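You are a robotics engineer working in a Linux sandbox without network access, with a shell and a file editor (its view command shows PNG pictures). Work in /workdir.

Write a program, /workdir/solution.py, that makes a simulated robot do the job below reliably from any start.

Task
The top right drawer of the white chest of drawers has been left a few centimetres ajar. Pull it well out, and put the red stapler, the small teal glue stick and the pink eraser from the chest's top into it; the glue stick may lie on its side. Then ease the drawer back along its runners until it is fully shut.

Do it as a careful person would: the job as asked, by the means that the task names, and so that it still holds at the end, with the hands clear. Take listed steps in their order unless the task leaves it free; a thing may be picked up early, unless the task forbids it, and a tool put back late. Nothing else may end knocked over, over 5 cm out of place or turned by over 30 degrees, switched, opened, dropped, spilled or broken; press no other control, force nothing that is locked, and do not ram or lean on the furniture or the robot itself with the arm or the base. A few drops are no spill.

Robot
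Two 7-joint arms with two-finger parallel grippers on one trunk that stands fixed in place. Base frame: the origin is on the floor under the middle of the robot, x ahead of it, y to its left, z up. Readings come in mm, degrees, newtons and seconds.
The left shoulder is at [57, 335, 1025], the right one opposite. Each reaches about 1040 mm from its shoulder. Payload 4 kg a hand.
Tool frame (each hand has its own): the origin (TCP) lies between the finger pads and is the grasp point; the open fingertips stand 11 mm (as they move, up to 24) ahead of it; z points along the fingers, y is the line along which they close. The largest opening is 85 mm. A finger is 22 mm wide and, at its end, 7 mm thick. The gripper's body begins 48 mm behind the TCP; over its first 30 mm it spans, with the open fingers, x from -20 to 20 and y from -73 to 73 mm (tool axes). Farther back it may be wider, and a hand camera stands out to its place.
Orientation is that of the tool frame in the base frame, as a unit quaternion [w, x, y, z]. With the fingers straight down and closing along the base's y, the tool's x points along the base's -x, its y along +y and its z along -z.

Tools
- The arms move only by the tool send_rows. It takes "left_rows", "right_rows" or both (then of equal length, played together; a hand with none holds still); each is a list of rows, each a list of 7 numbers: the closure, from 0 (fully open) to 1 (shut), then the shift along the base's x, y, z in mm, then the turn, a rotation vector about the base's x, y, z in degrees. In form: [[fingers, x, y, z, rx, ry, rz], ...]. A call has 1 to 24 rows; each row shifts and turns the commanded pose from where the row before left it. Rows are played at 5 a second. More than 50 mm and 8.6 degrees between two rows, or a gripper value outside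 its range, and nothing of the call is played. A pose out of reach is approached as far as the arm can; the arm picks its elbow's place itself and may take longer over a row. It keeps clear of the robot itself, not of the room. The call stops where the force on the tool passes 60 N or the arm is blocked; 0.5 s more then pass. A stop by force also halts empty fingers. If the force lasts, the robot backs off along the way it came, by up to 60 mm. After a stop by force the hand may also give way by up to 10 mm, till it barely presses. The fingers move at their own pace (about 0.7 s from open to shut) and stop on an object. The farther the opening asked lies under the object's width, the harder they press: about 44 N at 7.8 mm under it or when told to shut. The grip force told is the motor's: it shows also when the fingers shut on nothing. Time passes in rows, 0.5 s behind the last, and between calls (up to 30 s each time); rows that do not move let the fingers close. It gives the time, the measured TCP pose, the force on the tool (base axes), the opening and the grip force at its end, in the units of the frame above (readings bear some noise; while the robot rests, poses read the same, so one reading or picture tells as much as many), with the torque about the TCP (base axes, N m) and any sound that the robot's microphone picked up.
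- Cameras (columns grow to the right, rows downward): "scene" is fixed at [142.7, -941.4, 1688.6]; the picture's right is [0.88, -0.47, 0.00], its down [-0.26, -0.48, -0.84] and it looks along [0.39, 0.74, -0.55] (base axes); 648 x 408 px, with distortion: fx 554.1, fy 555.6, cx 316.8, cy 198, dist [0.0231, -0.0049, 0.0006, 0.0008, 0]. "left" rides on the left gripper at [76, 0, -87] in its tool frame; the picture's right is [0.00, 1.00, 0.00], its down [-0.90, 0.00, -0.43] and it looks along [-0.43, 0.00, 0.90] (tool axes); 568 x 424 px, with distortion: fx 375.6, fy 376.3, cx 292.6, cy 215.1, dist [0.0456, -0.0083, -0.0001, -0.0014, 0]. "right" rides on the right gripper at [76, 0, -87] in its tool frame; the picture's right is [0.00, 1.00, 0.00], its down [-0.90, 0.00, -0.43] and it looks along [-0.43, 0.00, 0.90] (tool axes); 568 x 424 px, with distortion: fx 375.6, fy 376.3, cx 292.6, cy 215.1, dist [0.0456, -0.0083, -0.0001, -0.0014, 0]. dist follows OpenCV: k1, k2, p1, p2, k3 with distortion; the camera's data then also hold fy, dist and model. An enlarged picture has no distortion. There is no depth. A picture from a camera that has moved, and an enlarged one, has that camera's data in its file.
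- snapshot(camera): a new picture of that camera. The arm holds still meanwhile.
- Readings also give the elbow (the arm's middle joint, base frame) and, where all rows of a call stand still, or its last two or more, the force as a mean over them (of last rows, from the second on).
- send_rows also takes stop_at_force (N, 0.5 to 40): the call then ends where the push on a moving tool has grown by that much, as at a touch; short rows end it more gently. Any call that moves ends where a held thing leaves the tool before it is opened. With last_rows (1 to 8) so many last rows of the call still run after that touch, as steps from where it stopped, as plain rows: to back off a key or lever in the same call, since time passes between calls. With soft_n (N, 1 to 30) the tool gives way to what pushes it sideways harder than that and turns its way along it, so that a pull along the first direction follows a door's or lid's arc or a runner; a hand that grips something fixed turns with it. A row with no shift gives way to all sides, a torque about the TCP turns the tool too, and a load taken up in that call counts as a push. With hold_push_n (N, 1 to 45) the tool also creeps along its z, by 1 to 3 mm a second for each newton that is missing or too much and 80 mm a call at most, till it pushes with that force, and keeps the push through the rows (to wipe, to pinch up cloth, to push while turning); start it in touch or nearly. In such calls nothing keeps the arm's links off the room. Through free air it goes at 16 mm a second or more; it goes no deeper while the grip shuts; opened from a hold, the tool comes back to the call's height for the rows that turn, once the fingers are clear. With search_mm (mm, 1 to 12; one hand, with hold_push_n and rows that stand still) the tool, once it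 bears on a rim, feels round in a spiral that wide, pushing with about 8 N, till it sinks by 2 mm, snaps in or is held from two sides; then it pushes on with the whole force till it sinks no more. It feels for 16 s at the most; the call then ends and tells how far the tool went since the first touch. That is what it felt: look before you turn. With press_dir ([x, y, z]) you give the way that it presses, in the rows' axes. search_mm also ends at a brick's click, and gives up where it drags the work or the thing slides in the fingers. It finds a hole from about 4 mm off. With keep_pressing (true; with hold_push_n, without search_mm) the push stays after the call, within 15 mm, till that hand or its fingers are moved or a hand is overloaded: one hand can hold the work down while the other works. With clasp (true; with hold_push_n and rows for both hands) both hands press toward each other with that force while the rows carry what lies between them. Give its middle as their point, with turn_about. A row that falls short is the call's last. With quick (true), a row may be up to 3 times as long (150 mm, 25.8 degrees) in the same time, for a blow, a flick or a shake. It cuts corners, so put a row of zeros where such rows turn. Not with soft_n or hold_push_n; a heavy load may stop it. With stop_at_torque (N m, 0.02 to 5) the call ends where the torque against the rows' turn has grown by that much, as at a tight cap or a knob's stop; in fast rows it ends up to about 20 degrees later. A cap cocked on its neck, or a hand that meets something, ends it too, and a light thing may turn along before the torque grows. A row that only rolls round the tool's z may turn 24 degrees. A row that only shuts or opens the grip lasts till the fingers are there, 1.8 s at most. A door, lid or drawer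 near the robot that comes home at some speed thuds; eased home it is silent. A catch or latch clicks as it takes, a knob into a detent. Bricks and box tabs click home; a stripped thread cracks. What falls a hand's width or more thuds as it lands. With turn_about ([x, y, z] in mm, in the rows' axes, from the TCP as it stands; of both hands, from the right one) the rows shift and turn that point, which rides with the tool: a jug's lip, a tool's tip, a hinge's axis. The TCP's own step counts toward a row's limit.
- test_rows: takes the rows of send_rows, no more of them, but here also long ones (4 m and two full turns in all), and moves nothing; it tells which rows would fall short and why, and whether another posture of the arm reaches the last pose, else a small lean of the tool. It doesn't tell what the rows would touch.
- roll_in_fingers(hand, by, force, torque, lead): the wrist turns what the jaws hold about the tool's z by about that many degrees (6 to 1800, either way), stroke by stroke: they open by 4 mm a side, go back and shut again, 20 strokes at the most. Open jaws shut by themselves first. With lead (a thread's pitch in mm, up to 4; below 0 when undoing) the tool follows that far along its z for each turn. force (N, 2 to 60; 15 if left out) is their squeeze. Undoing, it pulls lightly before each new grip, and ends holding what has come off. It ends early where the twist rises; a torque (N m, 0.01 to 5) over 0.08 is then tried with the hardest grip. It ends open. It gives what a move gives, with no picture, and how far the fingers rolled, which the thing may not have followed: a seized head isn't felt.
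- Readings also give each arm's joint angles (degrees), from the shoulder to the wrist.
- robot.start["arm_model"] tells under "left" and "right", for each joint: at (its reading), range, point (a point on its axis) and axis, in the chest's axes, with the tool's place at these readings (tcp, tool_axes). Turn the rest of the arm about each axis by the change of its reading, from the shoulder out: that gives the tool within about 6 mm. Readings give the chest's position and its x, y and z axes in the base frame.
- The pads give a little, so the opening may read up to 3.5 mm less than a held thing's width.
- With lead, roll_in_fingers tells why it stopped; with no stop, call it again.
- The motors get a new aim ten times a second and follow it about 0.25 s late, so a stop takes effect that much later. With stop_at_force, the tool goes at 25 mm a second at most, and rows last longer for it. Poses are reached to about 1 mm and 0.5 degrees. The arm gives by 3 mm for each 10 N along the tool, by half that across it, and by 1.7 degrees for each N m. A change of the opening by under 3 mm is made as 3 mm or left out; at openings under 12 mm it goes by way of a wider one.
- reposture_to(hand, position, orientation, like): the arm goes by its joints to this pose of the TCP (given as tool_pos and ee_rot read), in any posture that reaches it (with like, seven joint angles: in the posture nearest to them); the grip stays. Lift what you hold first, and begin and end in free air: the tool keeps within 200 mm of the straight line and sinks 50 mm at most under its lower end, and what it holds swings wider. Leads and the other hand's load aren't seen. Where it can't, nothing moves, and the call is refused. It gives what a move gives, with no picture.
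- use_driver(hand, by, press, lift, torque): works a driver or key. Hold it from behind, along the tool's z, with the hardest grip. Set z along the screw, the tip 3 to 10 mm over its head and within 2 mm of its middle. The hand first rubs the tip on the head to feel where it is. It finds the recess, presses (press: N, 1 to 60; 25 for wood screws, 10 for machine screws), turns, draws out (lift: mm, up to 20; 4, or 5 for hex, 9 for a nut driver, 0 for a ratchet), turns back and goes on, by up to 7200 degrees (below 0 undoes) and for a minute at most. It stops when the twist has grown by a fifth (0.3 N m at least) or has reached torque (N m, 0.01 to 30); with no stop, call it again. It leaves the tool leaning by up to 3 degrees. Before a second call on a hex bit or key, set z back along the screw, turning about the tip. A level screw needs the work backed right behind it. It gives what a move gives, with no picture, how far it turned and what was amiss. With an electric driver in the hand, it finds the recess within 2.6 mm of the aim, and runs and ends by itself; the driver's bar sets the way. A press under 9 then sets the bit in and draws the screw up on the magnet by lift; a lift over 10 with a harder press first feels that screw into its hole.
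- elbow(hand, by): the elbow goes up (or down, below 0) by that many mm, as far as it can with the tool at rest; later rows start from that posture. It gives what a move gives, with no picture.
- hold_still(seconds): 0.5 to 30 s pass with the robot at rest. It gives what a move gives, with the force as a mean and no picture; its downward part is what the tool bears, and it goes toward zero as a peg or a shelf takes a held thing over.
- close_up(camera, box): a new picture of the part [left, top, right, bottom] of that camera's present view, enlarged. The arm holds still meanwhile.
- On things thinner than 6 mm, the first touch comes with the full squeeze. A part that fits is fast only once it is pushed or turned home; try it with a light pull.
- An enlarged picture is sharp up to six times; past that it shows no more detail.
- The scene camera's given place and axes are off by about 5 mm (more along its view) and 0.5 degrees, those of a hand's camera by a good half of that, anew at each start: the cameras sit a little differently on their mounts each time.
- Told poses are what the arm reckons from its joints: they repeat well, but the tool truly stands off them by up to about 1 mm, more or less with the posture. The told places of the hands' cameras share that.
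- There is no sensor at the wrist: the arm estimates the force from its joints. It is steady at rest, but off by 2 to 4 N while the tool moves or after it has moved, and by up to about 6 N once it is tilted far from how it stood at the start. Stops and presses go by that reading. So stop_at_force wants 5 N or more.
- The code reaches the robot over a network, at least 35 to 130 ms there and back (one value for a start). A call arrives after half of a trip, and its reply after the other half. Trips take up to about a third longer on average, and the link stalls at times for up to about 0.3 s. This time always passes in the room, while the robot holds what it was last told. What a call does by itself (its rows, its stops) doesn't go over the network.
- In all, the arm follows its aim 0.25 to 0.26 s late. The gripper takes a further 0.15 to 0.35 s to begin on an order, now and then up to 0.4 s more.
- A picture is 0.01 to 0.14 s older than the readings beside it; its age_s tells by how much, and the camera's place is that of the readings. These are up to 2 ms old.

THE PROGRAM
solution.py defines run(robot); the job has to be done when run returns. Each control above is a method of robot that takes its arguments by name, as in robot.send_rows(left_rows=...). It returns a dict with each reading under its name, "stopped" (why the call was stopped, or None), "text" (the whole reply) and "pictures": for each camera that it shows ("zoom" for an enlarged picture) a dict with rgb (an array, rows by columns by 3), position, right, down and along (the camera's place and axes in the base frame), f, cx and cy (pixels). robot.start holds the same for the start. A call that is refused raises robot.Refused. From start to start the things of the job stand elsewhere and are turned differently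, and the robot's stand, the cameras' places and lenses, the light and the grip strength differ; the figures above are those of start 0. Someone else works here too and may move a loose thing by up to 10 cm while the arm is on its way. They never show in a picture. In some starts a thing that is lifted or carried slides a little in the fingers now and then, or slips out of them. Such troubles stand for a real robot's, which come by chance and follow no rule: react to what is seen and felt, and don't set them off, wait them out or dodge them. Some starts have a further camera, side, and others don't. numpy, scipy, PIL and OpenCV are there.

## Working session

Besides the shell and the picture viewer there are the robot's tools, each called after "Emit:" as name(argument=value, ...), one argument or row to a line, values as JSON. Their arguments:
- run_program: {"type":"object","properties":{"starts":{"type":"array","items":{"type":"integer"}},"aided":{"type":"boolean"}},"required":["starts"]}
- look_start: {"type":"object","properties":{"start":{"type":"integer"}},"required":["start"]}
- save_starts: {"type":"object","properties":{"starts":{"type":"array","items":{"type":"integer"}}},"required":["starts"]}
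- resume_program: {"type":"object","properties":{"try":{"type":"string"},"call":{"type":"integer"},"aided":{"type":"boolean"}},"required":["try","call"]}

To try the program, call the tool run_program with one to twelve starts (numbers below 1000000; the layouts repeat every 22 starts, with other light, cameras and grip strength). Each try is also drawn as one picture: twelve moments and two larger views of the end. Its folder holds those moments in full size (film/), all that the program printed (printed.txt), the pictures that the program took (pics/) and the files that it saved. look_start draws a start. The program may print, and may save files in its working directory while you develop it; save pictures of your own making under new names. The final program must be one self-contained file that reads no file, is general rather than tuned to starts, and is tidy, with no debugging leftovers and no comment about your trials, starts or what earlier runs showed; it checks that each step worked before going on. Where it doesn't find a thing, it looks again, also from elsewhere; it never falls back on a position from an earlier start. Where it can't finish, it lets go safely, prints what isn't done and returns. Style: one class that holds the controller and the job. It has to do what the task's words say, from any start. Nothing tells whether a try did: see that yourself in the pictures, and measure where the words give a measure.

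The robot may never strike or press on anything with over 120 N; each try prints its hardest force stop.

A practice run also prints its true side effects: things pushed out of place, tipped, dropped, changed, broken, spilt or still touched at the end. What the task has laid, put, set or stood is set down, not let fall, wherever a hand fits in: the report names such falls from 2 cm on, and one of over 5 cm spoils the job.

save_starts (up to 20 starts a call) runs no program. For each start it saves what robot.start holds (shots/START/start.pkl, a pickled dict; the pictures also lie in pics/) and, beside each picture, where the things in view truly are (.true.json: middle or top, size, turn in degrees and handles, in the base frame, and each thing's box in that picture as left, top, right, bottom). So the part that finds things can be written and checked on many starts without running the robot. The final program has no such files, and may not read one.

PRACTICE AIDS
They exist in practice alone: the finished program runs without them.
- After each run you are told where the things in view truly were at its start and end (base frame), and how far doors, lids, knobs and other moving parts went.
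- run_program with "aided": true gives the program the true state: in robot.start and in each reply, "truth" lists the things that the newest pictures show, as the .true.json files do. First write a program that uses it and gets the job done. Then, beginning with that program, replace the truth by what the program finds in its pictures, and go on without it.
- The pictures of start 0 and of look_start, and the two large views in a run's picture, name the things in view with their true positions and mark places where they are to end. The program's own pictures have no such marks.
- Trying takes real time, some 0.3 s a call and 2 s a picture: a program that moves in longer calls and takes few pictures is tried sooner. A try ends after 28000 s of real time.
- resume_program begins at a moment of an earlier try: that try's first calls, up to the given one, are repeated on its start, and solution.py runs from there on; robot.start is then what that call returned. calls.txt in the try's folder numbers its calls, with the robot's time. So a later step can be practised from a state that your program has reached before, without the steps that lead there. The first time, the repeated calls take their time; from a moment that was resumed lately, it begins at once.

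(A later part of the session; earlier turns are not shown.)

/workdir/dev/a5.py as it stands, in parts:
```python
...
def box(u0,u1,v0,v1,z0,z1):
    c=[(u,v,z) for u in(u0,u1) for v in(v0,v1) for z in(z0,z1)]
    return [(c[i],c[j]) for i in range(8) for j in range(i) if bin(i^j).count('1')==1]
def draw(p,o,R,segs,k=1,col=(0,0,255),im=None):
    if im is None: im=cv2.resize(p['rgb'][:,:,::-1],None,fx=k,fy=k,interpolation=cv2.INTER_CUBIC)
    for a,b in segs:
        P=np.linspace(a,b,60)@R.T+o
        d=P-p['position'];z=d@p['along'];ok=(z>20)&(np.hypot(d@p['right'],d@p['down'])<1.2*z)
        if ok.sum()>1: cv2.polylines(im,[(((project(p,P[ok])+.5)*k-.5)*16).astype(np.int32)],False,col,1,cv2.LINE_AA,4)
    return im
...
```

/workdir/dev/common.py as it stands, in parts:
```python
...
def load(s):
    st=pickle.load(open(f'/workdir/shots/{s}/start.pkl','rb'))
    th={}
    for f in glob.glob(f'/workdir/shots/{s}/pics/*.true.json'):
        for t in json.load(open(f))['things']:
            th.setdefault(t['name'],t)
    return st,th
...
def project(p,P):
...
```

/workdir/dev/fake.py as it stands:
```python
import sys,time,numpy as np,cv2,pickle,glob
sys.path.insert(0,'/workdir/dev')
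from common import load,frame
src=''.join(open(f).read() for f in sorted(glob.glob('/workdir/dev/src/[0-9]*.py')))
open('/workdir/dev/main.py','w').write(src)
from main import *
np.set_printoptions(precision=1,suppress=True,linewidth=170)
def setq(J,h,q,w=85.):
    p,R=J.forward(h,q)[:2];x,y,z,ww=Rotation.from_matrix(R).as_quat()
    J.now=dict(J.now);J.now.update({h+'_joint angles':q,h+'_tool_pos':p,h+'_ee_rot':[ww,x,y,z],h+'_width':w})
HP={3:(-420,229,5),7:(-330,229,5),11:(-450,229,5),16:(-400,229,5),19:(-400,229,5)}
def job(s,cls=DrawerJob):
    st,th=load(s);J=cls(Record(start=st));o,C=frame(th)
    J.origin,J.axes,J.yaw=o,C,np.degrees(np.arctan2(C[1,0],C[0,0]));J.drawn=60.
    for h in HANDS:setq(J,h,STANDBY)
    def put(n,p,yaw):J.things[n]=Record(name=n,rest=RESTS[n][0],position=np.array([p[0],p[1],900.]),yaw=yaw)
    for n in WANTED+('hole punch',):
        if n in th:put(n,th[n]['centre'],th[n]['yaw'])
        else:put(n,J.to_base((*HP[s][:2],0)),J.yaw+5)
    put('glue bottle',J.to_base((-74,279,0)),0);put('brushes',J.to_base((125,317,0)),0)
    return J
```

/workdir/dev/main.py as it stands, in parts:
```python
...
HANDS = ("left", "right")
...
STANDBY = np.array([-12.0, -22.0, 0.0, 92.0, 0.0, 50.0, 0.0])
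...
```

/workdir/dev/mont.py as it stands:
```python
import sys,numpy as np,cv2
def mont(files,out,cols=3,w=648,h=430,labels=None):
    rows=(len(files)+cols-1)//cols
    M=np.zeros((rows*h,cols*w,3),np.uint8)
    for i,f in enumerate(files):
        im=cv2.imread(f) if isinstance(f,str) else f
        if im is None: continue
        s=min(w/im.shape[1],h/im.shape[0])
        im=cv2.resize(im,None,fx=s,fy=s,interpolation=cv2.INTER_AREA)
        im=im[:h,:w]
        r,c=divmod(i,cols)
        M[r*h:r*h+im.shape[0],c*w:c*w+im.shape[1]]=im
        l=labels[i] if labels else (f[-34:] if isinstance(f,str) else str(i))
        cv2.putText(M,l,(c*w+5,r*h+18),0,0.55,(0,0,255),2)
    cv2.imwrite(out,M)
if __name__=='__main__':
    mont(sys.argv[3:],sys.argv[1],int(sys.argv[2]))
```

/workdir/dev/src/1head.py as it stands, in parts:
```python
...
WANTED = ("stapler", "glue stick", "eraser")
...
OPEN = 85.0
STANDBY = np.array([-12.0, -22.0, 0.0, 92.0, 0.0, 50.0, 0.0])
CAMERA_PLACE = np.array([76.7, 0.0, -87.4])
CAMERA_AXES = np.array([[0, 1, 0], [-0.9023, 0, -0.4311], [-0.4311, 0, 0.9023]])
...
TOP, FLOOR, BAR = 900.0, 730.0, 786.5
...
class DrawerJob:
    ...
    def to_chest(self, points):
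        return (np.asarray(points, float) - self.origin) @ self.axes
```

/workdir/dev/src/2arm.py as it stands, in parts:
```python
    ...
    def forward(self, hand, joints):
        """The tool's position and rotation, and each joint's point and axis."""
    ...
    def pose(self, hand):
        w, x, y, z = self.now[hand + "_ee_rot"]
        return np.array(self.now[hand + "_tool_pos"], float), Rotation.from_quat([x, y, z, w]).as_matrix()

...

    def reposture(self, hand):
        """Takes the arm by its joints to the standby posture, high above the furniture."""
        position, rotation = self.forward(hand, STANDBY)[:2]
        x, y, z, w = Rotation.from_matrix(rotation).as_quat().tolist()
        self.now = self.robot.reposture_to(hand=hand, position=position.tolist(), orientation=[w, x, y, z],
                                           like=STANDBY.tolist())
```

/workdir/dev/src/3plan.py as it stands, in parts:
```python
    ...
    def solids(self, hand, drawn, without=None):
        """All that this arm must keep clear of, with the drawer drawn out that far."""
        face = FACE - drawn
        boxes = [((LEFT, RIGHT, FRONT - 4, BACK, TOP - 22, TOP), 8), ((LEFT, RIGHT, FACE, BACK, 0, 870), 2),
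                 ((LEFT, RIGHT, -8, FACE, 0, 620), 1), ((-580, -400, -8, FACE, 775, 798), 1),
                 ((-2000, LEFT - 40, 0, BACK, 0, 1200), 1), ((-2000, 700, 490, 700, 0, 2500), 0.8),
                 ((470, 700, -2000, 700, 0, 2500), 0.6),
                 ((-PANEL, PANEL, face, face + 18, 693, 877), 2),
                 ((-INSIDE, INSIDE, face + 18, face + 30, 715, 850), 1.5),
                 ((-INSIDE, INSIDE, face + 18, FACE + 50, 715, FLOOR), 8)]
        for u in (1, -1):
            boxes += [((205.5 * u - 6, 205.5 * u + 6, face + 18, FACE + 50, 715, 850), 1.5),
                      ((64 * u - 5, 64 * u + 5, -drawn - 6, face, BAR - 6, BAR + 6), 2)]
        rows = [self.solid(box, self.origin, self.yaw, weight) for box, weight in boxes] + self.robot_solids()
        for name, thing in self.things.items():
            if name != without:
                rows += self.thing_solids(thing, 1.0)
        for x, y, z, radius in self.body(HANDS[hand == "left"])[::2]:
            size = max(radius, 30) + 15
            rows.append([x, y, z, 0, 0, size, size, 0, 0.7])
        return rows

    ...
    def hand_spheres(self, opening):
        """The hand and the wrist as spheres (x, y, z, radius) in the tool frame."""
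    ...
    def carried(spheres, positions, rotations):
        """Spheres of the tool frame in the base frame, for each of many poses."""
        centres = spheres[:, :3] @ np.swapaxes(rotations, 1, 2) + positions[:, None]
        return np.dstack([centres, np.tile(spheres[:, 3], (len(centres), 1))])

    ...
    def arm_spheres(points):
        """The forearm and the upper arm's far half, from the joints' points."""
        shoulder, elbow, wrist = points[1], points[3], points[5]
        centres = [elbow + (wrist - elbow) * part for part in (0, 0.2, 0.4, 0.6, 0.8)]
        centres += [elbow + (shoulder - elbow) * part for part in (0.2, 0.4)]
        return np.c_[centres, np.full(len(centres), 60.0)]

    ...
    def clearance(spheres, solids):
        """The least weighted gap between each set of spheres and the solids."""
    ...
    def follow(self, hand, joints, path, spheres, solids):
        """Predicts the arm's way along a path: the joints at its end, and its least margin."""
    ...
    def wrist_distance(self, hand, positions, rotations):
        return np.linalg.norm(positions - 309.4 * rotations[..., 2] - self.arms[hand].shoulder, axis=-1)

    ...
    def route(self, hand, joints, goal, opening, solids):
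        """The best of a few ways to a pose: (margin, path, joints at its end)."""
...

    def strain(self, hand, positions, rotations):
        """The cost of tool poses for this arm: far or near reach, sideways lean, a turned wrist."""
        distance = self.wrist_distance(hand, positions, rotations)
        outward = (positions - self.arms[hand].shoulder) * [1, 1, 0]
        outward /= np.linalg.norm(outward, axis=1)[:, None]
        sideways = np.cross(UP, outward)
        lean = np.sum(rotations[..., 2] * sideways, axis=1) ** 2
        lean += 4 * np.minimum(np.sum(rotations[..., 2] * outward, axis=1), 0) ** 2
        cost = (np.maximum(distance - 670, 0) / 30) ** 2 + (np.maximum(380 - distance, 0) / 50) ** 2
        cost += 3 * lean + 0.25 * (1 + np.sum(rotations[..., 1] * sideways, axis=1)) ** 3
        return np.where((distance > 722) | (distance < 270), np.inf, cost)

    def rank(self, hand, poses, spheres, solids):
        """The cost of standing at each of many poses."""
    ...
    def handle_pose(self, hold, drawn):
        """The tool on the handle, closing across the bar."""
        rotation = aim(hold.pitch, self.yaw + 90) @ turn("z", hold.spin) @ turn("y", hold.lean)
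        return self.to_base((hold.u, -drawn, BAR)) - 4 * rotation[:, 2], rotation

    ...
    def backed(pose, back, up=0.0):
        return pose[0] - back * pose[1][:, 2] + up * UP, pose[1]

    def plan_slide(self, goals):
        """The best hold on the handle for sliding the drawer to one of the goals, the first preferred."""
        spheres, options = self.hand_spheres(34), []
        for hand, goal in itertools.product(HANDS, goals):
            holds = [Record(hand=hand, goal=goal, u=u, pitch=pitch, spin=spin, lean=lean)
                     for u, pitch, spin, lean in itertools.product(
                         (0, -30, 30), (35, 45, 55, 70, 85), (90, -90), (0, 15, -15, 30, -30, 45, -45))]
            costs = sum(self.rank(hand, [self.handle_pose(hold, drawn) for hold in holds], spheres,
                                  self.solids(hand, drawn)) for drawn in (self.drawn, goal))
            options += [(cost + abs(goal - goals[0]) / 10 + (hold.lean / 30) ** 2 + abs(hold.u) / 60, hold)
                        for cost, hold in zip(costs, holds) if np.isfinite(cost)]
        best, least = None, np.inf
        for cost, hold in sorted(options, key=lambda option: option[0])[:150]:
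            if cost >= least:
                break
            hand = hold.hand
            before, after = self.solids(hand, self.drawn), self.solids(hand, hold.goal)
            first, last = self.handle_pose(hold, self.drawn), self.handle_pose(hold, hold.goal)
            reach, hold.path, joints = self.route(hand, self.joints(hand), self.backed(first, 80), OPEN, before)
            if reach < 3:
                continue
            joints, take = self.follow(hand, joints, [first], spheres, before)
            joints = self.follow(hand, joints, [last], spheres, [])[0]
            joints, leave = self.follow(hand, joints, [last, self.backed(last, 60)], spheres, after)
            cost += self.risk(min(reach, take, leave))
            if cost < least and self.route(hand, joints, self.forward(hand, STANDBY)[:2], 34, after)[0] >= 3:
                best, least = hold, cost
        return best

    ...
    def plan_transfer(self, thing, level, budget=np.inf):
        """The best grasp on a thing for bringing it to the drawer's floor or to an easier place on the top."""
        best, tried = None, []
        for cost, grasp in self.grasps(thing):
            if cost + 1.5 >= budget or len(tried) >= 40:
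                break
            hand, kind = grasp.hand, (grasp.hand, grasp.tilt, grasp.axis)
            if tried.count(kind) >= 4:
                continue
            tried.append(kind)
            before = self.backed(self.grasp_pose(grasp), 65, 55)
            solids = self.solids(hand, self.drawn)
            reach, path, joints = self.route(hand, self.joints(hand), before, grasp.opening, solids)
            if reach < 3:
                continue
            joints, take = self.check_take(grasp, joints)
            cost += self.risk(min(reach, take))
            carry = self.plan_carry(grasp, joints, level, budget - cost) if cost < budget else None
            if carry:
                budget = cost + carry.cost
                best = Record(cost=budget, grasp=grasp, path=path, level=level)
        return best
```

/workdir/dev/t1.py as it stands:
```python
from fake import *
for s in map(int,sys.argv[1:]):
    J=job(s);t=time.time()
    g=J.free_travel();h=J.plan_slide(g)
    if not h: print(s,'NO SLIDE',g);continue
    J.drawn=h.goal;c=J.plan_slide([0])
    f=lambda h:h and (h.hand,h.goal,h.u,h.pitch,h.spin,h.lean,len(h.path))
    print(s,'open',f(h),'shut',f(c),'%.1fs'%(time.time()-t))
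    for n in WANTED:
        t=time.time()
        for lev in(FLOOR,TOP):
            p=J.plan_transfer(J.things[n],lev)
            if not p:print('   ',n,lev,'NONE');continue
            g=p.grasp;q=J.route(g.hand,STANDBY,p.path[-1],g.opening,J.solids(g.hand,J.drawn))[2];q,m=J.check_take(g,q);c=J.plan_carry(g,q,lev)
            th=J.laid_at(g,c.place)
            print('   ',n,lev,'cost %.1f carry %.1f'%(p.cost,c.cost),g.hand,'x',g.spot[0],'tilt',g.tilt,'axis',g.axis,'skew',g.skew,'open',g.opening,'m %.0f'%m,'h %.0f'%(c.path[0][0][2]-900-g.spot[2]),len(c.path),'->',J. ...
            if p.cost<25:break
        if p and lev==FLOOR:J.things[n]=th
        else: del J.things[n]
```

```bash
cd /workdir/dev; cat > t2.py <<'E'
from fake import *
J=job(1);sp=J.hand_spheres(34)
for hand in HANDS:
  print(hand,J.to_chest(J.arms[hand].shoulder))
  for d in(60,265,245):
    holds=[Record(hand=hand,u=u,pitch=p,spin=s,lean=l) for u,p,s,l in itertools.product((0,-30,30),(15,25,35,45,55,70,85),(90,-90),(0,15,-15,30,-30,45,-45,60,-60))]
    P=[J.handle_pose(h,d) for h in holds];c=J.rank(hand,P,sp,J.solids(hand,d));pos,rot=map(np.array,zip(*P))
    print(d,np.isfinite(J.strain(hand,pos,rot)).sum(),np.isfinite(c).sum(),[(round(c[i],1),holds[i].u,holds[i].pitch,holds[i].spin,holds[i].lean,round(J.wrist_distance(hand,pos[i],rot[i]))) for i in np.argsort(c)[:6]])
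for hand,h in(('left',(0,35,90,30)),('left',(0,35,90,-30)),('left',(0,35,-90,30)),('left',(0,35,-90,-30)),('left',(0,45,90,45)),('left',(0,45,90,-45)),('left',(0,45,-90,45)),('left',(0,45,-90,-45)),('left',(0,45,90,0))):
    hold=Record(hand=hand,u=h[0],pitch=h[1],spin=h[2],lean=h[3]);a,b=J.handle_pose(hold,60),J.handle_pose(hold,245)
    m,path,q=J.route(hand,STANDBY,J.backed(a,80),85,J.solids(hand,60));q1,m1=J.follow(hand,q,[a],sp,J.solids(hand,60));q2,m2=J.follow(hand,q1,[b],sp,[])
    print(h,a[1][:,2]@J.axes,m,q,m1,m2,q2,J.follow(hand,q2,[b],sp,J.solids(hand,245))[1])
E
python t2.py
```

```text
left [-577.9 -357.3 1024.7]
60 258 142 [(np.float64(0.5), 0, 70, 90, 45, 402), (np.float64(0.6), 30, 70, 90, 45, 428), (np.float64(1.0), 0, 70, -90, -45, 402), (np.float64(1.3), -30, 70, 90, 30, 419), (np.float64(1.3), 0, 70, 90, 30, 448), (np.float64(1.4), 30, 70, 90, 30, 476)]
265 256 21 [(np.float64(4.9), -30, 35, -90, -15, 474), (np.float64(5.3), -30, 45, -90, -15, 483), (np.float64(5.6), -30, 55, -90, -15, 496), (np.float64(6.6), -30, 35, -90, 0, 555), (np.float64(7.1), -30, 45, 90, 60, 305), (np.float64(7.2), 30, 35, -90, -30, 456)]
245 258 33 [(np.float64(4.4), -30, 55, -90, -15, 490), (np.float64(4.5), -30, 35, -90, 0, 552), (np.float64(4.7), 30, 35, -90, -30, 454), (np.float64(4.8), -30, 35, -90, -15, 471), (np.float64(4.9), 0, 35, -90, -15, 501), (np.float64(4.9), 0, 35, 90, 45, 361)]
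right [  91.5 -360.9 1024.7]
60 174 74 [(np.float64(2.8), 0, 70, -90, -45, 365), (np.float64(2.9), 0, 70, 90, 45, 365), (np.float64(3.3), 30, 70, 90, 45, 339), (np.float64(3.8), -30, 70, -90, -45, 391), (np.float64(3.9), -30, 55, -90, -45, 380), (np.float64(4.0), -30, 70, 90, 45, 391)]
265 154 4 [(np.float64(10.4), -30, 45, 90, 60, 413), (np.float64(12.0), 0, 45, 90, 60, 385), (np.float64(15.1), -30, 70, -90, -15, 308), (np.float64(16.0), 0, 70, -90, -15, 289), (np.float64(inf), 30, 70, 90, -15, 233), (np.float64(inf), 30, 70, 90, 30, 307)]
245 146 12 [(np.float64(7.5), -30, 35, -90, -45, 348), (np.float64(8.2), 0, 35, -90, -45, 318), (np.float64(8.5), -30, 35, 90, 45, 348), (np.float64(9.1), 0, 35, 90, 45, 318), (np.float64(9.7), -30, 45, 90, 60, 413), (np.float64(9.9), 30, 35, -90, -45, 289)]
(0, 35, 90, 30) [ 0.5  0.5 -0.7] -3.359110441649783 [ -88.8  -41.8 -151.   116.5   -8.1  -15.    32.6] 5.410426196757271 56.05023807247136 [ -61.   -55.2 -139.7  111.3  -28.1   -8.2   27. ] -60.0
(0, 35, 90, -30) [-0.5  0.5 -0.7] -99.0 [-101.7  -85.9 -138.5   -5.7   -1.1  119.6    8.5] -99.0 -99.0 [-101.5  -88.4 -138.8   -7.6   -1.4  120.5    7.8] -99.0
(0, 35, -90, 30) [-0.5  0.5 -0.7] -99.0 [ -95.8  -83.6  -89.3    7.8  -45.3  115.7 -157.4] -99.0 -99.0 [ -94.5  -85.5  -90.     9.3  -46.1  114.4 -160.5] -99.0
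(0, 35, -90, -30) [ 0.5  0.5 -0.7] -60.0 [ -68.7  -56.5 -116.8  115.9 -124.6   27.4  -44.5] -60.0 94.72806764062656 [ -53.5  -61.6 -126.5  111.1 -132.9   10.   -54.1] -60.0
(0, 45, 90, 45) [ 0.7  0.5 -0.5] -48.50035748246256 [ -82.4  -58.3 -136.6  130.7    6.4  -57.    12.7] -38.693605620222684 61.823340333880694 [ -57.7  -64.8 -138.9  122.   -19.9  -38.7   14.5] -60.0
(0, 45, 90, -45) [-0.7  0.5 -0.5] -99.0 [ -96.9  -80.7 -130.8   12.6    1.7  117.7   -2.5] -99.0 -99.0 [-100.2  -87.  -131.9   -1.3    1.4  125.6   -1.7] -99.0
(0, 45, -90, 45) [-0.7  0.5 -0.5] -99.0 [ -96.2  -87.   -81.8    5.3  -39.   124.1 -151.9] -99.0 -99.0 [ -98.3  -88.3  -84.    -1.7  -41.   127.  -160.5] -99.0
(0, 45, -90, -45) [ 0.7  0.5 -0.5] -99.0 [-113.6  -38.5 -174.9  136.4   -9.   -50.4 -120.7] -99.0 -99.0 [-111.   -43.  -176.   133.9  -12.2  -53.3 -122. ] -99.0
(0, 45, 90, 0) [ 0.   0.7 -0.7] -60.0 [ -71.   -62.3 -131.6   76.8    4.4   45.5    3.3] -60.0 99.0 [ -59.2  -68.7 -132.3   74.7    1.3   51.8   -7.4] -30.168907732212197
```

```bash
cd /workdir/dev; python - <<'E'
import re
p='src/2arm.py';s=open(p).read()
s=s[:s.index('    def reposture')]+'''    def reposture(self, hand, joints):
        """Takes the arm by its joints to one of its postures high above the furniture."""
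        position, rotation = self.forward(hand, joints)[:2]
        x, y, z, w = Rotation.from_matrix(rotation).as_quat().tolist()
        self.now = self.robot.reposture_to(hand=hand, position=position.tolist(), orientation=[w, x, y, z],
                                           like=joints.tolist())

    def hover(self, hand, pose):
        """The high posture that faces a pose, with the wrist already turned for it."""
        arm, joints = self.arms[hand], HOVER.copy()
        x, y, _ = pose[0] - 150 * pose[1][:, 2] - arm.shoulder
        joints[0] = np.degrees(np.arctan2(y, x)) * np.sign(arm.pivots[0, 2])
        _, rotation, _, pivots = self.forward(hand, joints)
        rest_of_turn = rotation.T @ pose[1]
        spin = np.arctan2(rest_of_turn[1, 0] - rest_of_turn[0, 1], rest_of_turn[0, 0] + rest_of_turn[1, 1])
        joints[6] = np.clip(np.degrees(spin) * np.sign(pivots[6] @ rotation[:, 2]), -150, 150)
        return joints

'''
open(p,'w').write(s)
p='src/1head.py';s=open(p).read()
s=s.replace("CAMERA_PLACE =","HOVER = np.array([0.0, -10.0, 0.0, 88.0, 0.0, 58.0, 0.0])\nCAMERA_PLACE =")
open(p,'w').write(s)
p='src/3plan.py';s=open(p).read()
s=s.replace('''    def strain(self''','''    def route_down(self, hand, goal, opening, solids):
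        return self.route(hand, self.hover(hand, goal), goal, opening, solids)

    def route_up(self, hand, joints, opening, solids):
        high = self.forward(hand, self.hover(hand, self.forward(hand, joints)[:2]))[:2]
        return self.route(hand, joints, high, opening, solids)

    def strain(self''')
s=s.replace("self.route(hand, self.joints(hand), self.backed(first, 80), OPEN, before)","self.route_down(hand, self.backed(first, 80), 34, before)")
s=s.replace("self.route(hand, joints, self.forward(hand, STANDBY)[:2], 34, after)[0]","self.route_up(hand, joints, 34, after)[0]")
s=s.replace("self.route(hand, self.joints(hand), before, grasp.opening, solids)","self.route_down(hand, before, grasp.opening, solids)")
s=s.replace("(hold.lean / 30) ** 2 + abs(hold.u) / 60, hold)","(hold.lean / 30) ** 2 + abs(hold.u) / 60\n                         + ((hold.pitch - 45) / 20) ** 2, hold)")
open(p,'w').write(s)
s=open('t1.py').read()
s=s.replace("J.route(g.hand,STANDBY,p.path[-1]","J.route_down(g.hand,p.path[-1]")
s=s.replace("    for n in WANTED:\n","    todo=list(WANTED);late=set()\n    while todo:\n        n=todo.pop(0)\n")
s=s.replace("        if p and lev==FLOOR","        if not(p and p.cost<25) and n not in late and todo:late.add(n);todo.append(n);continue\n        if p and lev==FLOOR")
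open('t1.py','w').write(s)
E
export OMP_NUM_THREADS=1 OPENBLAS_NUM_THREADS=1; python t1.py 0 1 2 3 4 5 6 7 8 9 10 > o1.txt & (sleep 2; python t1.py 11 12 13 14 15 16 17 18 19 20 21 > o2.txt); wait; cat o1.txt o2.txt
```

```text
0 open ('right', 305, 0, 70, 90, -15, 1) shut ('right', 0, 30, 70, 90, -15, 1) 0.3s
    stapler 730.0 cost 5.1 carry 1.8 left x 0.0 tilt 36 axis 180 skew 0 open 79.5 m 24 h 35 2 -> [ 40.  -59.4] -165 0.7s
    glue stick 730.0 cost 2.4 carry 1.6 left x 0 tilt 12 axis 0 skew 165 open 69 m 25 h 35 2 -> [-120.   -59.4] 15 0.3s
    eraser 730.0 cost 3.5 carry 2.8 left x 0.0 tilt 12 axis 180 skew 8 open 64 m 31 h 35 2 -> [ -80.  -154.1] -135 2.0s
1 open ('right', 205, -30, 35, -90, -45, 1) shut ('right', 0, 0, 35, -90, -45, 1) 4.0s
    stapler 730.0 cost 8.6 carry 2.0 left x 45.0 tilt 54 axis 180 skew 8 open 79.5 m 20 h 35 2 -> [ 83.5 -22.7] -165 2.3s
    glue stick 730.0 cost 14.5 carry 4.2 left x 0 tilt 36 axis 0 skew 15 open 69 m 13 h 130 2 -> [-80.  -34.4] 30 0.8s
    eraser 730.0 cost 7.5 carry 6.5 right x 0.0 tilt 12 axis 90 skew 0 open 85.0 m 41 h 35 2 -> [-120.   -56.8] -45 4.6s
2 open ('right', 305, 0, 70, 90, -15, 1) shut ('right', 0, 0, 70, 90, -15, 2) 0.3s
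    stapler 730.0 cost 10.4 carry 1.7 left x -15.0 tilt 36 axis 0 skew 16 open 79.5 m 19 h 35 2 -> [ 94.5 -55.5] 15 0.7s
    glue stick 730.0 cost 13.4 carry 7.4 right x 0 tilt 62 axis 0 skew 120 open 69 m 23 h 35 2 -> [-40. -12.] 60 1.3s
    eraser 730.0 cost 1.9 carry 1.7 right x 0.0 tilt 24 axis 0 skew 0 open 64 m 44 h 35 2 -> [ -80.  -106.8] 75 0.7s
3 open ('right', 305, 0, 70, 90, -15, 1) shut ('right', 0, 0, 70, 90, -15, 2) 0.6s
    stapler 730.0 cost 5.3 carry 1.5 left x 45.0 tilt 45 axis 180 skew 0 open 79.5 m 23 h 35 2 -> [ 83.5 -47.7] -165 0.6s
    glue stick 730.0 cost 1.8 carry 1.7 left x 0 tilt 12 axis 0 skew 165 open 69 m 32 h 35 3 -> [-120.   -59.4] 30 0.2s
    eraser 730.0 cost 4.0 carry 2.6 left x 0.0 tilt 36 axis 270 skew 0 open 85.0 m 40 h 35 2 -> [ -40.  -154.1] -285 0.5s
4 open ('right', 305, 0, 70, 90, -15, 1) shut ('right', 0, 0, 70, 90, -15, 2) 0.3s
    stapler 730.0 cost 1.7 carry 1.6 left x 0.0 tilt 24 axis 180 skew 0 open 79.5 m 37 h 35 2 -> [-80.  -59.4] -165 0.4s
    glue stick 730.0 cost 2.1 carry 2.1 left x 0 tilt 12 axis 0 skew 45 open 69 m 32 h 35 3 -> [-120.  -154.1] 45 0.6s
    eraser 730.0 cost 2.7 carry 2.3 left x 0.0 tilt 24 axis 180 skew 0 open 64 m 44 h 35 2 -> [  80.  -106.8] -180 1.4s
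5 open ('left', 305, 0, 70, 90, 45, 1) shut ('right', 0, 0, 70, 90, -30, 1) 0.7s
    stapler 730.0 cost 2.3 carry 1.5 left x 15.0 tilt 36 axis 180 skew 0 open 79.5 m 30 h 35 3 -> [ 94.5 -55.5] -165 0.8s
    glue stick 730.0 cost 1.6 carry 1.6 left x 0 tilt 12 axis 0 skew 120 open 69 m 34 h 35 3 -> [-120.   -59.4] 30 0.3s
    eraser 730.0 cost 4.0 carry 2.6 left x 0.0 tilt 36 axis 90 skew 0 open 85.0 m 28 h 35 2 -> [ -40.  -154.1] -105 0.6s
6 open ('right', 305, 30, 70, 90, 0, 1) shut ('right', 0, 0, 70, 90, -15, 1) 0.4s
    stapler 730.0 cost 1.5 carry 1.4 left x 0.0 tilt 24 axis 180 skew 0 open 79.5 m 35 h 35 2 -> [-80.  -59.4] -165 0.4s
    glue stick 730.0 cost 1.6 carry 1.6 left x 0 tilt 24 axis 0 skew 225 open 69 m 36 h 35 2 -> [ 40.  -59.4] 15 0.2s
    eraser 730.0 cost 2.5 carry 2.3 left x 0.0 tilt 24 axis 180 skew 0 open 64 m 44 h 35 3 -> [   0.  -154.1] -195 0.9s
7 open ('left', 305, 0, 70, 90, 15, 1) shut ('left', 0, 0, 55, 90, 0, 1) 1.3s
    stapler 730.0 cost 9.0 carry 2.1 left x 45.0 tilt 24 axis 180 skew 16 open 79.5 m 21 h 35 2 -> [ 39.  -36.9] -150 1.4s
    glue stick 730.0 cost 1.5 carry 1.5 left x 0 tilt 12 axis 0 skew 0 open 69 m 35 h 35 3 -> [-120.   -59.4] 45 0.2s
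    eraser 730.0 cost 15.6 carry 7.3 left x 0.0 tilt 36 axis 90 skew -8 open 85.0 m 16 h 35 2 -> [  80.  -154.1] -105 1.9s
8 open ('right', 305, 0, 70, 90, -15, 1) shut ('right', 0, 0, 70, 90, -15, 2) 0.3s
    stapler 730.0 NONE
    stapler 900.0 NONE
    glue stick 730.0 cost 4.3 carry 1.9 left x 0 tilt 54 axis 0 skew 240 open 49 m 24 h 35 2 -> [ 40.  -59.4] 15 1.3s
    eraser 730.0 cost 8.3 carry 1.8 right x 0.0 tilt 45 axis 0 skew -8 open 44 m 20 h 35 2 -> [-80. -12.] 75 1.1s
    stapler 730.0 cost 26.4 carry 3.2 left x 45.0 tilt 54 axis 180 skew 32 open 79.5 m 13 h 35 2 -> [  43.5 -165.8] -195 0.3s
    stapler 900.0 cost 26.3 carry 3.1 left x 45.0 tilt 54 axis 180 skew 32 open 79.5 m 13 h 35 2 -> [-168.2  151.8] -135 0.7s
9 open ('right', 305, 0, 70, 90, -15, 1) shut ('right', 0, 0, 70, 90, -15, 2) 0.4s
    stapler 730.0 cost 1.7 carry 1.5 left x 0.0 tilt 12 axis 180 skew 0 open 79.5 m 41 h 35 2 -> [-80.  -59.4] -180 0.7s
    glue stick 730.0 cost 1.9 carry 1.9 left x 0 tilt 12 axis 0 skew 180 open 69 m 39 h 35 3 -> [-120.  -154.1] 45 0.6s
    eraser 730.0 cost 3.4 carry 2.3 left x 0.0 tilt 24 axis 90 skew 0 open 85.0 m 41 h 35 2 -> [  80.  -106.8] -75 2.2s
10 open ('right', 305, 0, 70, 90, -15, 1) shut ('right', 0, 0, 70, 90, -15, 2) 0.4s
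    stapler 730.0 cost 23.6 carry 1.6 left x -45.0 tilt 54 axis 0 skew 32 open 79.5 m 16 h 35 2 -> [ 83.5 -47.7] 15 0.9s
    glue stick 730.0 cost 1.3 carry 1.3 left x 0 tilt 12 axis 0 skew 45 open 69 m 39 h 35 2 -> [-120.   -59.4] 30 0.2s
    eraser 730.0 cost 2.4 carry 2.0 right x 0.0 tilt 36 axis 0 skew 0 open 64 m 44 h 35 2 -> [ -40.  -106.8] 60 0.3s
11 open ('right', 305, 0, 70, 90, -15, 1) shut ('right', 0, 0, 70, 90, -15, 2) 0.3s
    stapler 730.0 cost 1.9 carry 1.6 right x 0.0 tilt 36 axis 180 skew 0 open 79.5 m 33 h 35 2 -> [ -0.  -59.4] -105 0.5s
    glue stick 730.0 cost 1.8 carry 1.7 left x 0 tilt 12 axis 0 skew 90 open 69 m 39 h 35 3 -> [-120.   -59.4] 0 0.7s
    eraser 730.0 cost 2.6 carry 2.3 left x 0.0 tilt 24 axis 0 skew 0 open 64 m 44 h 35 2 -> [  80.  -154.1] -15 0.7s
12 open ('right', 305, 30, 70, 90, 0, 1) shut ('right', 0, 30, 70, 90, 0, 2) 0.4s
    stapler 730.0 cost 3.3 carry 1.7 right x -45.0 tilt 36 axis 0 skew 0 open 79.5 m 34 h 35 2 -> [ 22.5 -67.8] 60 0.9s
    glue stick 730.0 cost 2.2 carry 2.2 left x 0 tilt 12 axis 0 skew 60 open 69 m 39 h 35 3 -> [-120.   -59.4] 30 0.7s
    eraser 730.0 cost 6.4 carry 3.7 left x 0.0 tilt 12 axis 270 skew 8 open 85.0 m 24 h 35 3 -> [ -80.  -154.1] -225 1.1s
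13 open ('right', 305, 0, 70, 90, -15, 1) shut ('right', 0, 0, 70, 90, -15, 2) 0.3s
    stapler 730.0 cost 6.9 carry 2.6 right x 45.0 tilt 45 axis 180 skew 0 open 79.5 m 23 h 35 2 -> [111.8 -74.9] -135 1.0s
    glue stick 730.0 cost 2.0 carry 1.5 left x 0 tilt 45 axis 0 skew 315 open 69 m 39 h 35 2 -> [ -0.  -59.4] 15 0.2s
    eraser 730.0 cost 3.1 carry 2.1 left x 0.0 tilt 12 axis 270 skew 0 open 85.0 m 33 h 35 2 -> [-80.  -59.4] -225 0.6s
14 open ('right', 305, 0, 70, 90, -30, 1) shut ('right', 0, 0, 70, 90, -30, 1) 1.0s
    stapler 730.0 cost 2.3 carry 1.9 left x 0.0 tilt 0 axis 0 skew 0 open 79.5 m 41 h 35 3 -> [-80.  -59.4] -30 1.8s
    glue stick 730.0 cost 2.2 carry 1.9 left x 0 tilt 0 axis 0 skew 345 open 69 m 42 h 35 3 -> [-160.  -106.8] 0 1.0s
    eraser 730.0 cost 3.0 carry 2.8 left x 0.0 tilt 12 axis 0 skew 0 open 64 m 44 h 35 3 -> [  40.  -154.1] -30 2.6s
15 open ('right', 305, 30, 70, 90, 0, 1) shut ('right', 0, 0, 70, 90, -15, 1) 0.4s
    stapler 730.0 cost 5.6 carry 1.6 left x 45.0 tilt 45 axis 180 skew 0 open 79.5 m 23 h 35 2 -> [ 83.5 -47.7] -165 0.6s
    glue stick 730.0 cost 1.4 carry 1.4 left x 0 tilt 12 axis 0 skew 30 open 69 m 39 h 35 3 -> [-120.   -59.4] 30 0.1s
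    eraser 730.0 cost 6.2 carry 2.3 left x 0.0 tilt 36 axis 0 skew 0 open 44 m 20 h 35 2 -> [ -40.  -154.1] -15 0.7s
16 open ('right', 305, 30, 70, 90, 0, 1) shut ('right', 0, 30, 70, 90, 0, 2) 0.4s
    stapler 730.0 NONE
    stapler 900.0 NONE
    glue stick 730.0 cost 2.0 carry 1.4 left x 0 tilt 45 axis 0 skew 15 open 69 m 39 h 35 2 -> [ 40.  -59.4] 15 0.1s
    eraser 730.0 cost 2.1 carry 1.7 right x 0.0 tilt 36 axis 180 skew 0 open 64 m 44 h 35 3 -> [-80.  -59.4] -105 1.0s
    stapler 730.0 cost 8.0 carry 2.5 left x -45.0 tilt 54 axis 0 skew 0 open 79.5 m 25 h 35 2 -> [  43.5 -165.8] -15 1.0s
17 open ('right', 305, 30, 70, 90, 0, 1) shut ('right', 0, 0, 70, 90, -15, 1) 0.4s
    stapler 730.0 cost 7.8 carry 2.4 right x 45.0 tilt 45 axis 180 skew -8 open 79.5 m 23 h 35 2 -> [ 79.  -36.9] -150 1.2s
    glue stick 730.0 cost 21.1 carry 10.4 left x 0 tilt 62 axis 0 skew 285 open 49 m 14 h 210 2 -> [  80.  -154.1] -15 5.6s
    eraser 730.0 cost 1.7 carry 1.7 left x 0.0 tilt 24 axis 0 skew 0 open 64 m 44 h 35 2 -> [-80.  -59.4] 15 0.5s
18 open ('right', 305, 0, 70, 90, 0, 1) shut ('right', 0, 0, 70, 90, 0, 1) 0.3s
    stapler 730.0 cost 4.9 carry 3.8 left x -15.0 tilt 24 axis 0 skew 8 open 79.5 m 29 h 130 2 -> [ 94.5 -63.3] -15 4.1s
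    glue stick 730.0 cost 1.5 carry 1.5 left x 0 tilt 12 axis 0 skew 255 open 69 m 39 h 35 2 -> [  80.  -154.1] -15 0.3s
    eraser 730.0 cost 21.0 carry 10.2 left x 0.0 tilt 45 axis 180 skew -8 open 44 m 14 h 35 2 -> [-120.  -12.] -45 2.7s
19 open ('right', 305, 0, 70, 90, -15, 1) shut ('right', 0, 0, 70, 90, -15, 2) 0.4s
    stapler 730.0 cost 7.3 carry 5.7 left x -45.0 tilt 36 axis 0 skew 0 open 79.5 m 34 h 210 2 -> [  3.5 -47.7] 15 6.2s
    glue stick 730.0 cost 1.5 carry 1.5 left x 0 tilt 12 axis 0 skew 270 open 69 m 33 h 35 3 -> [-120.   -59.4] 15 0.2s
    eraser 730.0 cost 2.4 carry 2.1 left x 0.0 tilt 24 axis 0 skew 0 open 64 m 44 h 35 3 -> [  80.  -154.1] -15 1.2s
20 open ('left', 305, 0, 70, 90, 45, 1) shut ('left', 0, 0, 70, 90, 45, 1) 0.4s
    stapler 730.0 cost 2.0 carry 1.7 left x 0.0 tilt 12 axis 0 skew 0 open 79.5 m 41 h 35 2 -> [-80.  -59.4] 60 0.7s
    glue stick 730.0 cost 1.9 carry 1.9 left x 0 tilt 12 axis 0 skew 240 open 69 m 39 h 35 2 -> [ 40.  -59.4] 30 1.0s
    eraser 730.0 cost 4.2 carry 3.2 left x 0.0 tilt 12 axis 90 skew 0 open 85.0 m 35 h 35 3 -> [   0.  -154.1] -45 1.9s
21 open ('left', 305, 0, 70, 90, 45, 1) shut ('right', 0, 0, 70, 90, -30, 1) 0.8s
    stapler 730.0 cost 1.9 carry 1.9 left x 0.0 tilt 12 axis 0 skew 0 open 79.5 m 41 h 35 2 -> [-80.  -59.4] 15 0.9s
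    glue stick 730.0 cost 1.9 carry 1.9 left x 0 tilt 12 axis 0 skew 210 open 69 m 39 h 35 3 -> [-120.  -154.1] 30 1.4s
    eraser 730.0 cost 1.9 carry 1.7 left x 0.0 tilt 24 axis 180 skew 0 open 64 m 44 h 35 2 -> [ 80.  -59.4] -165 0.5s
```

```bash
cd /workdir/dev; sed -i 's/((-PANEL, PANEL, face, face + 18, 693, 877), 2)/((-PANEL, PANEL, face, face + 18, 693, 877), 3)/' src/3plan.py; cat > t2.py <<'E'
from fake import *
J=job(1);sp=J.hand_spheres(34)
def worst(hand,q,sol):
    p,R,P,A=J.forward(hand,q);S=np.r_[J.carried(sp,p[None],R[None])[0],J.arm_spheres(P)]
    m=[J.clearance(S,[s]) for s in sol];i=int(np.argmin(m));k=np.argmin(J.clearance(S[:,None],[sol[i]]))
    return round(m[i]),J.to_chest(sol[i][:3]).round(),(sp[k] if k<len(sp) else k-len(sp))
for d in(245,):
  out=[]
  for hand in HANDS:
    holds=[Record(hand=hand,u=u,pitch=p,spin=s,lean=l) for u,p,s,l in itertools.product((0,-30,30),(30,35,45,55,70),(90,-90),(0,15,-15,30,-30,45,-45,60,-60))]
    c=sum(J.rank(hand,[J.handle_pose(h,dd) for h in holds],sp,J.solids(hand,dd)) for dd in(60,d))
    for i in np.argsort(c)[:14]:
        if not np.isfinite(c[i]):break
        hold=holds[i];a,b=J.handle_pose(hold,60),J.handle_pose(hold,d)
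        m,path,q=J.route_down(hand,J.backed(a,80),34,J.solids(hand,60));q1,m1=J.follow(hand,q,[a],sp,J.solids(hand,60));q2,m2=J.follow(hand,q1,[b],sp,[])
        print(hand,'%.1f'%c[i],hold.u,hold.pitch,hold.spin,hold.lean,'m %.0f %.0f %.0f'%(m,m1,m2),q2.round(),worst(hand,q2,J.solids(hand,d)))
E
python t2.py
```

```text
left 5.6 -30 55 -90 -15 m -99 -99 -99 [  74.    3.  -14.  112.   48.   37. -191.] (37, array([-244., -481., 1270.]), array([   0.,    0., -309.,   54.]))
left 5.7 0 35 90 45 m 34 20 55 [108.  54.  22. 125. -22. -43.  26.] (-60, array([-244., -481., 1270.]), np.int64(0))
left 5.8 -30 45 -90 -15 m -99 -99 -99 [  74.    5.  -10.  110.   42.   35. -187.] (57, array([-244., -481., 1270.]), np.int64(4))
left 5.9 -30 30 -90 0 m -99 -99 -99 [  76.   15.   -3.   98.   29.   46. -181.] (77, array([-244., -481., 1270.]), np.int64(3))
left 5.9 -30 30 -90 -15 m -99 -99 -99 [  75.   15.   -1.  109.   36.   30. -186.] (90, array([-244., -481., 1270.]), np.int64(3))
left 6.0 0 30 -90 -15 m -99 -99 -99 [  76.   14.   -1.  106.   32.   32. -183.] (87, array([-244., -481., 1270.]), np.int64(3))
left 6.0 -30 35 -90 -15 m -99 -99 -99 [  74.   10.   -5.  109.   39.   32. -187.] (80, array([-244., -481., 1270.]), np.int64(4))
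left 6.0 30 35 -90 -30 m -99 -99 -99 [  78.   11.    3.  114.   46.   17. -192.] (93, array([-244., -481., 1270.]), np.int64(3))
left 6.1 0 35 -90 -15 m -99 -99 -99 [  76.   11.   -4.  107.   36.   34. -185.] (78, array([-244., -481., 1270.]), np.int64(4))
left 6.1 -30 35 -90 0 m -99 -99 -99 [  77.   12.   -5.  100.   32.   46. -184.] (66, array([-244., -481., 1270.]), np.int64(3))
left 6.5 -30 35 90 45 m 25 20 39 [ 97.  52.   7. 130. -28. -54.  38.] (-14, array([-244., -481., 1270.]), np.int64(0))
left 7.4 -30 30 90 15 m 60 26 99 [106.  47.  18. 104.  46.  24. -42.] (-60, array([-244., -481., 1270.]), np.int64(0))
left 8.0 -30 45 -90 0 m -99 -99 -99 [  78.    7.   -9.  102.   35.   47. -185.] (41, array([-244., -481., 1270.]), np.int64(4))
left 8.2 30 45 -90 -30 m -99 -99 -99 [  74.    7.   -6.  115.   54.   23. -196.] (73, array([-244., -481., 1270.]), np.int64(4))
right 10.3 -30 35 -90 -45 m 72 20 50 [ 79.  54. -17. 126.  37.  63. -57.] (15, array([-244., -481., 1270.]), array([   0.,    0., -309.,   54.]))
right 11.1 0 35 -90 -45 m 70 20 34 [ 78.  55. -19. 132.  41.  60. -63.] (15, array([-244., -481., 1270.]), array([   0.,    0., -309.,   54.]))
right 11.8 -30 35 90 45 m -99 -99 -99 [  56.    6.  -18.  112.   39.   67. -185.] (99, array([-245.,  251.,  889.]), array([ 7. , 20.5, 19.3,  3.5]))
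right 12.4 0 35 90 45 m -99 -99 -99 [  52.    4.  -20.  115.   40.   66. -183.] (99, array([-245.,  251.,  889.]), array([ 7. , 20.5, 19.3,  3.5]))
right 13.7 30 35 -90 -45 m 57 18 18 [ 76.  57. -22. 137.  45.  57. -70.] (16, array([-244., -481., 1270.]), array([   0.,    0., -309.,   54.]))
right 17.5 -30 45 90 60 m -99 -99 -99 [  57.    2.  -18.  103.   35.   70. -183.] (96, array([-244., -481., 1270.]), np.int64(4))
right 17.8 -30 30 -90 -30 m 50 18 12 [ 79.  45. -20. 139.  48.  50. -65.] (9, array([-244., -481., 1270.]), array([   0.,    0., -309.,   54.]))
right 18.0 30 35 90 45 m -99 -99 -99 [  48.    5.  -22.  119.   43.   65. -186.] (99, array([-245.,  251.,  889.]), array([ 7. , 20.5, 19.3,  3.5]))
right 19.4 -30 30 90 30 m -99 -99 -99 [  49.    4.  -19.  121.   40.   57. -183.] (99, array([-245.,  251.,  889.]), array([ 7. , 20.5, 19.3,  3.5]))
right 20.6 -30 55 90 60 m -99 -99 -99 [  58.   -1.  -19.  103.   35.   68. -187.] (87, array([-244., -481., 1270.]), np.int64(4))
right 21.8 0 45 90 60 m -99 -99 -99 [  54.    2.  -20.  107.   38.   70. -185.] (99, array([-245.,  251.,  889.]), array([ 7. , 20.5, 19.3,  3.5]))
right 21.9 0 55 90 60 m -99 -99 -99 [  54.   -2.  -20.  105.   36.   67. -185.] (95, array([-244., -481., 1270.]), np.int64(4))
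right 25.9 -30 30 -90 -45 m 71 5 49 [ 78.  52. -15. 127.  36.  61. -50.] (5, array([   0., -198.,  785.]), array([  0. ,  48.5, -50.2,  14. ]))
right 26.6 0 30 -90 -45 m 70 5 33 [ 76.  53. -18. 132.  39.  57. -56.] (5, array([   0., -198.,  785.]), array([  0. ,  48.5, -50.2,  14. ]))
```

```bash
cd /workdir/dev; python - <<'E'
from common import *
from a5 import box,draw
from mont import mont
ims=[]
for s,c in((1,'scene'),(1,'side'),(13,'scene'),(14,'scene')):
    st,th=load(s);p=st['pictures'][c]
    S=box(-85,-35,-25,25,740,1800)+box(-90,160,-460,460,700,740)
    ims.append(draw(p,np.zeros(3),np.eye(3),S,1.4))
mont(ims,'m1.png',2,900,600)
E
```

```text
(no output)
```

View /workdir/dev/m1.png

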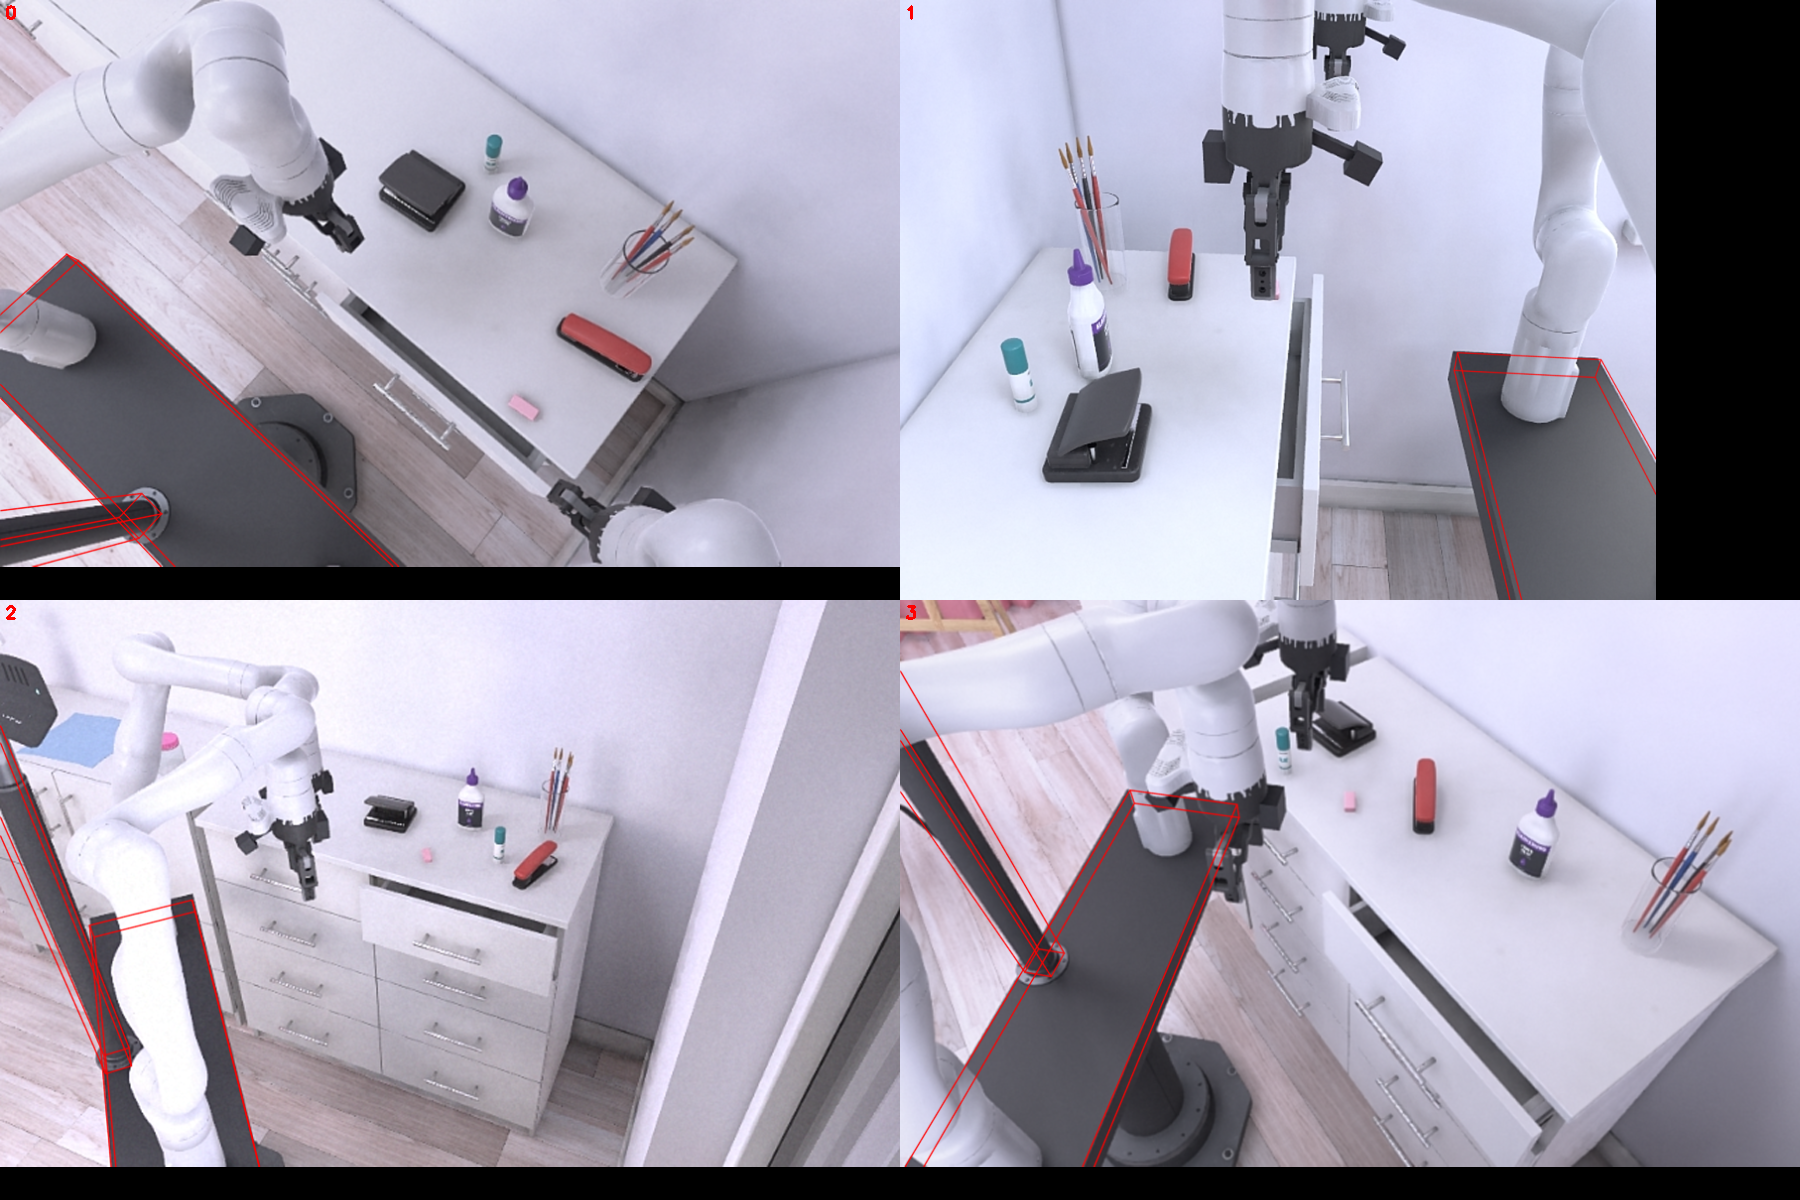

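```bash
cd /workdir/dev; python - <<'E'
from common import *
from a5 import box,draw
from mont import mont
ims=[]
for s in range(22):
  st,th=load(s)
  for c in('scene','side'):
    if c not in st['pictures']:continue
    p=st['pictures'][c];P=np.array([-40,0,1450.]);uv=project(p,P)[0]
    if (P-p['position'])@p['along']>100 and -20<uv[0]<660 and -40<uv[1]<420:
        print(s,c,p['position'],uv);ims.append(draw(p,np.zeros(3),np.eye(3),box(-95,25,-70,70,1390,1520),1))
mont(ims[:6],'m1.png',3,648,410)
E
```

```text
11 scene [   58.1 -1032.3  1487.2] [ 48.12099007 -22.16493689]
12 side [  159.1 -1015.5  2233. ] [ 30.86905039 226.64320137]
13 scene [  172.1 -1189.8  2049.4] [  4.71380958 115.01019435]
17 scene [ -157.4 -1013.   1951.9] [ 24.22486165 138.02991122]
19 scene [  243.5 -1087.6  2060.5] [ 36.64032301 114.35621744]
```

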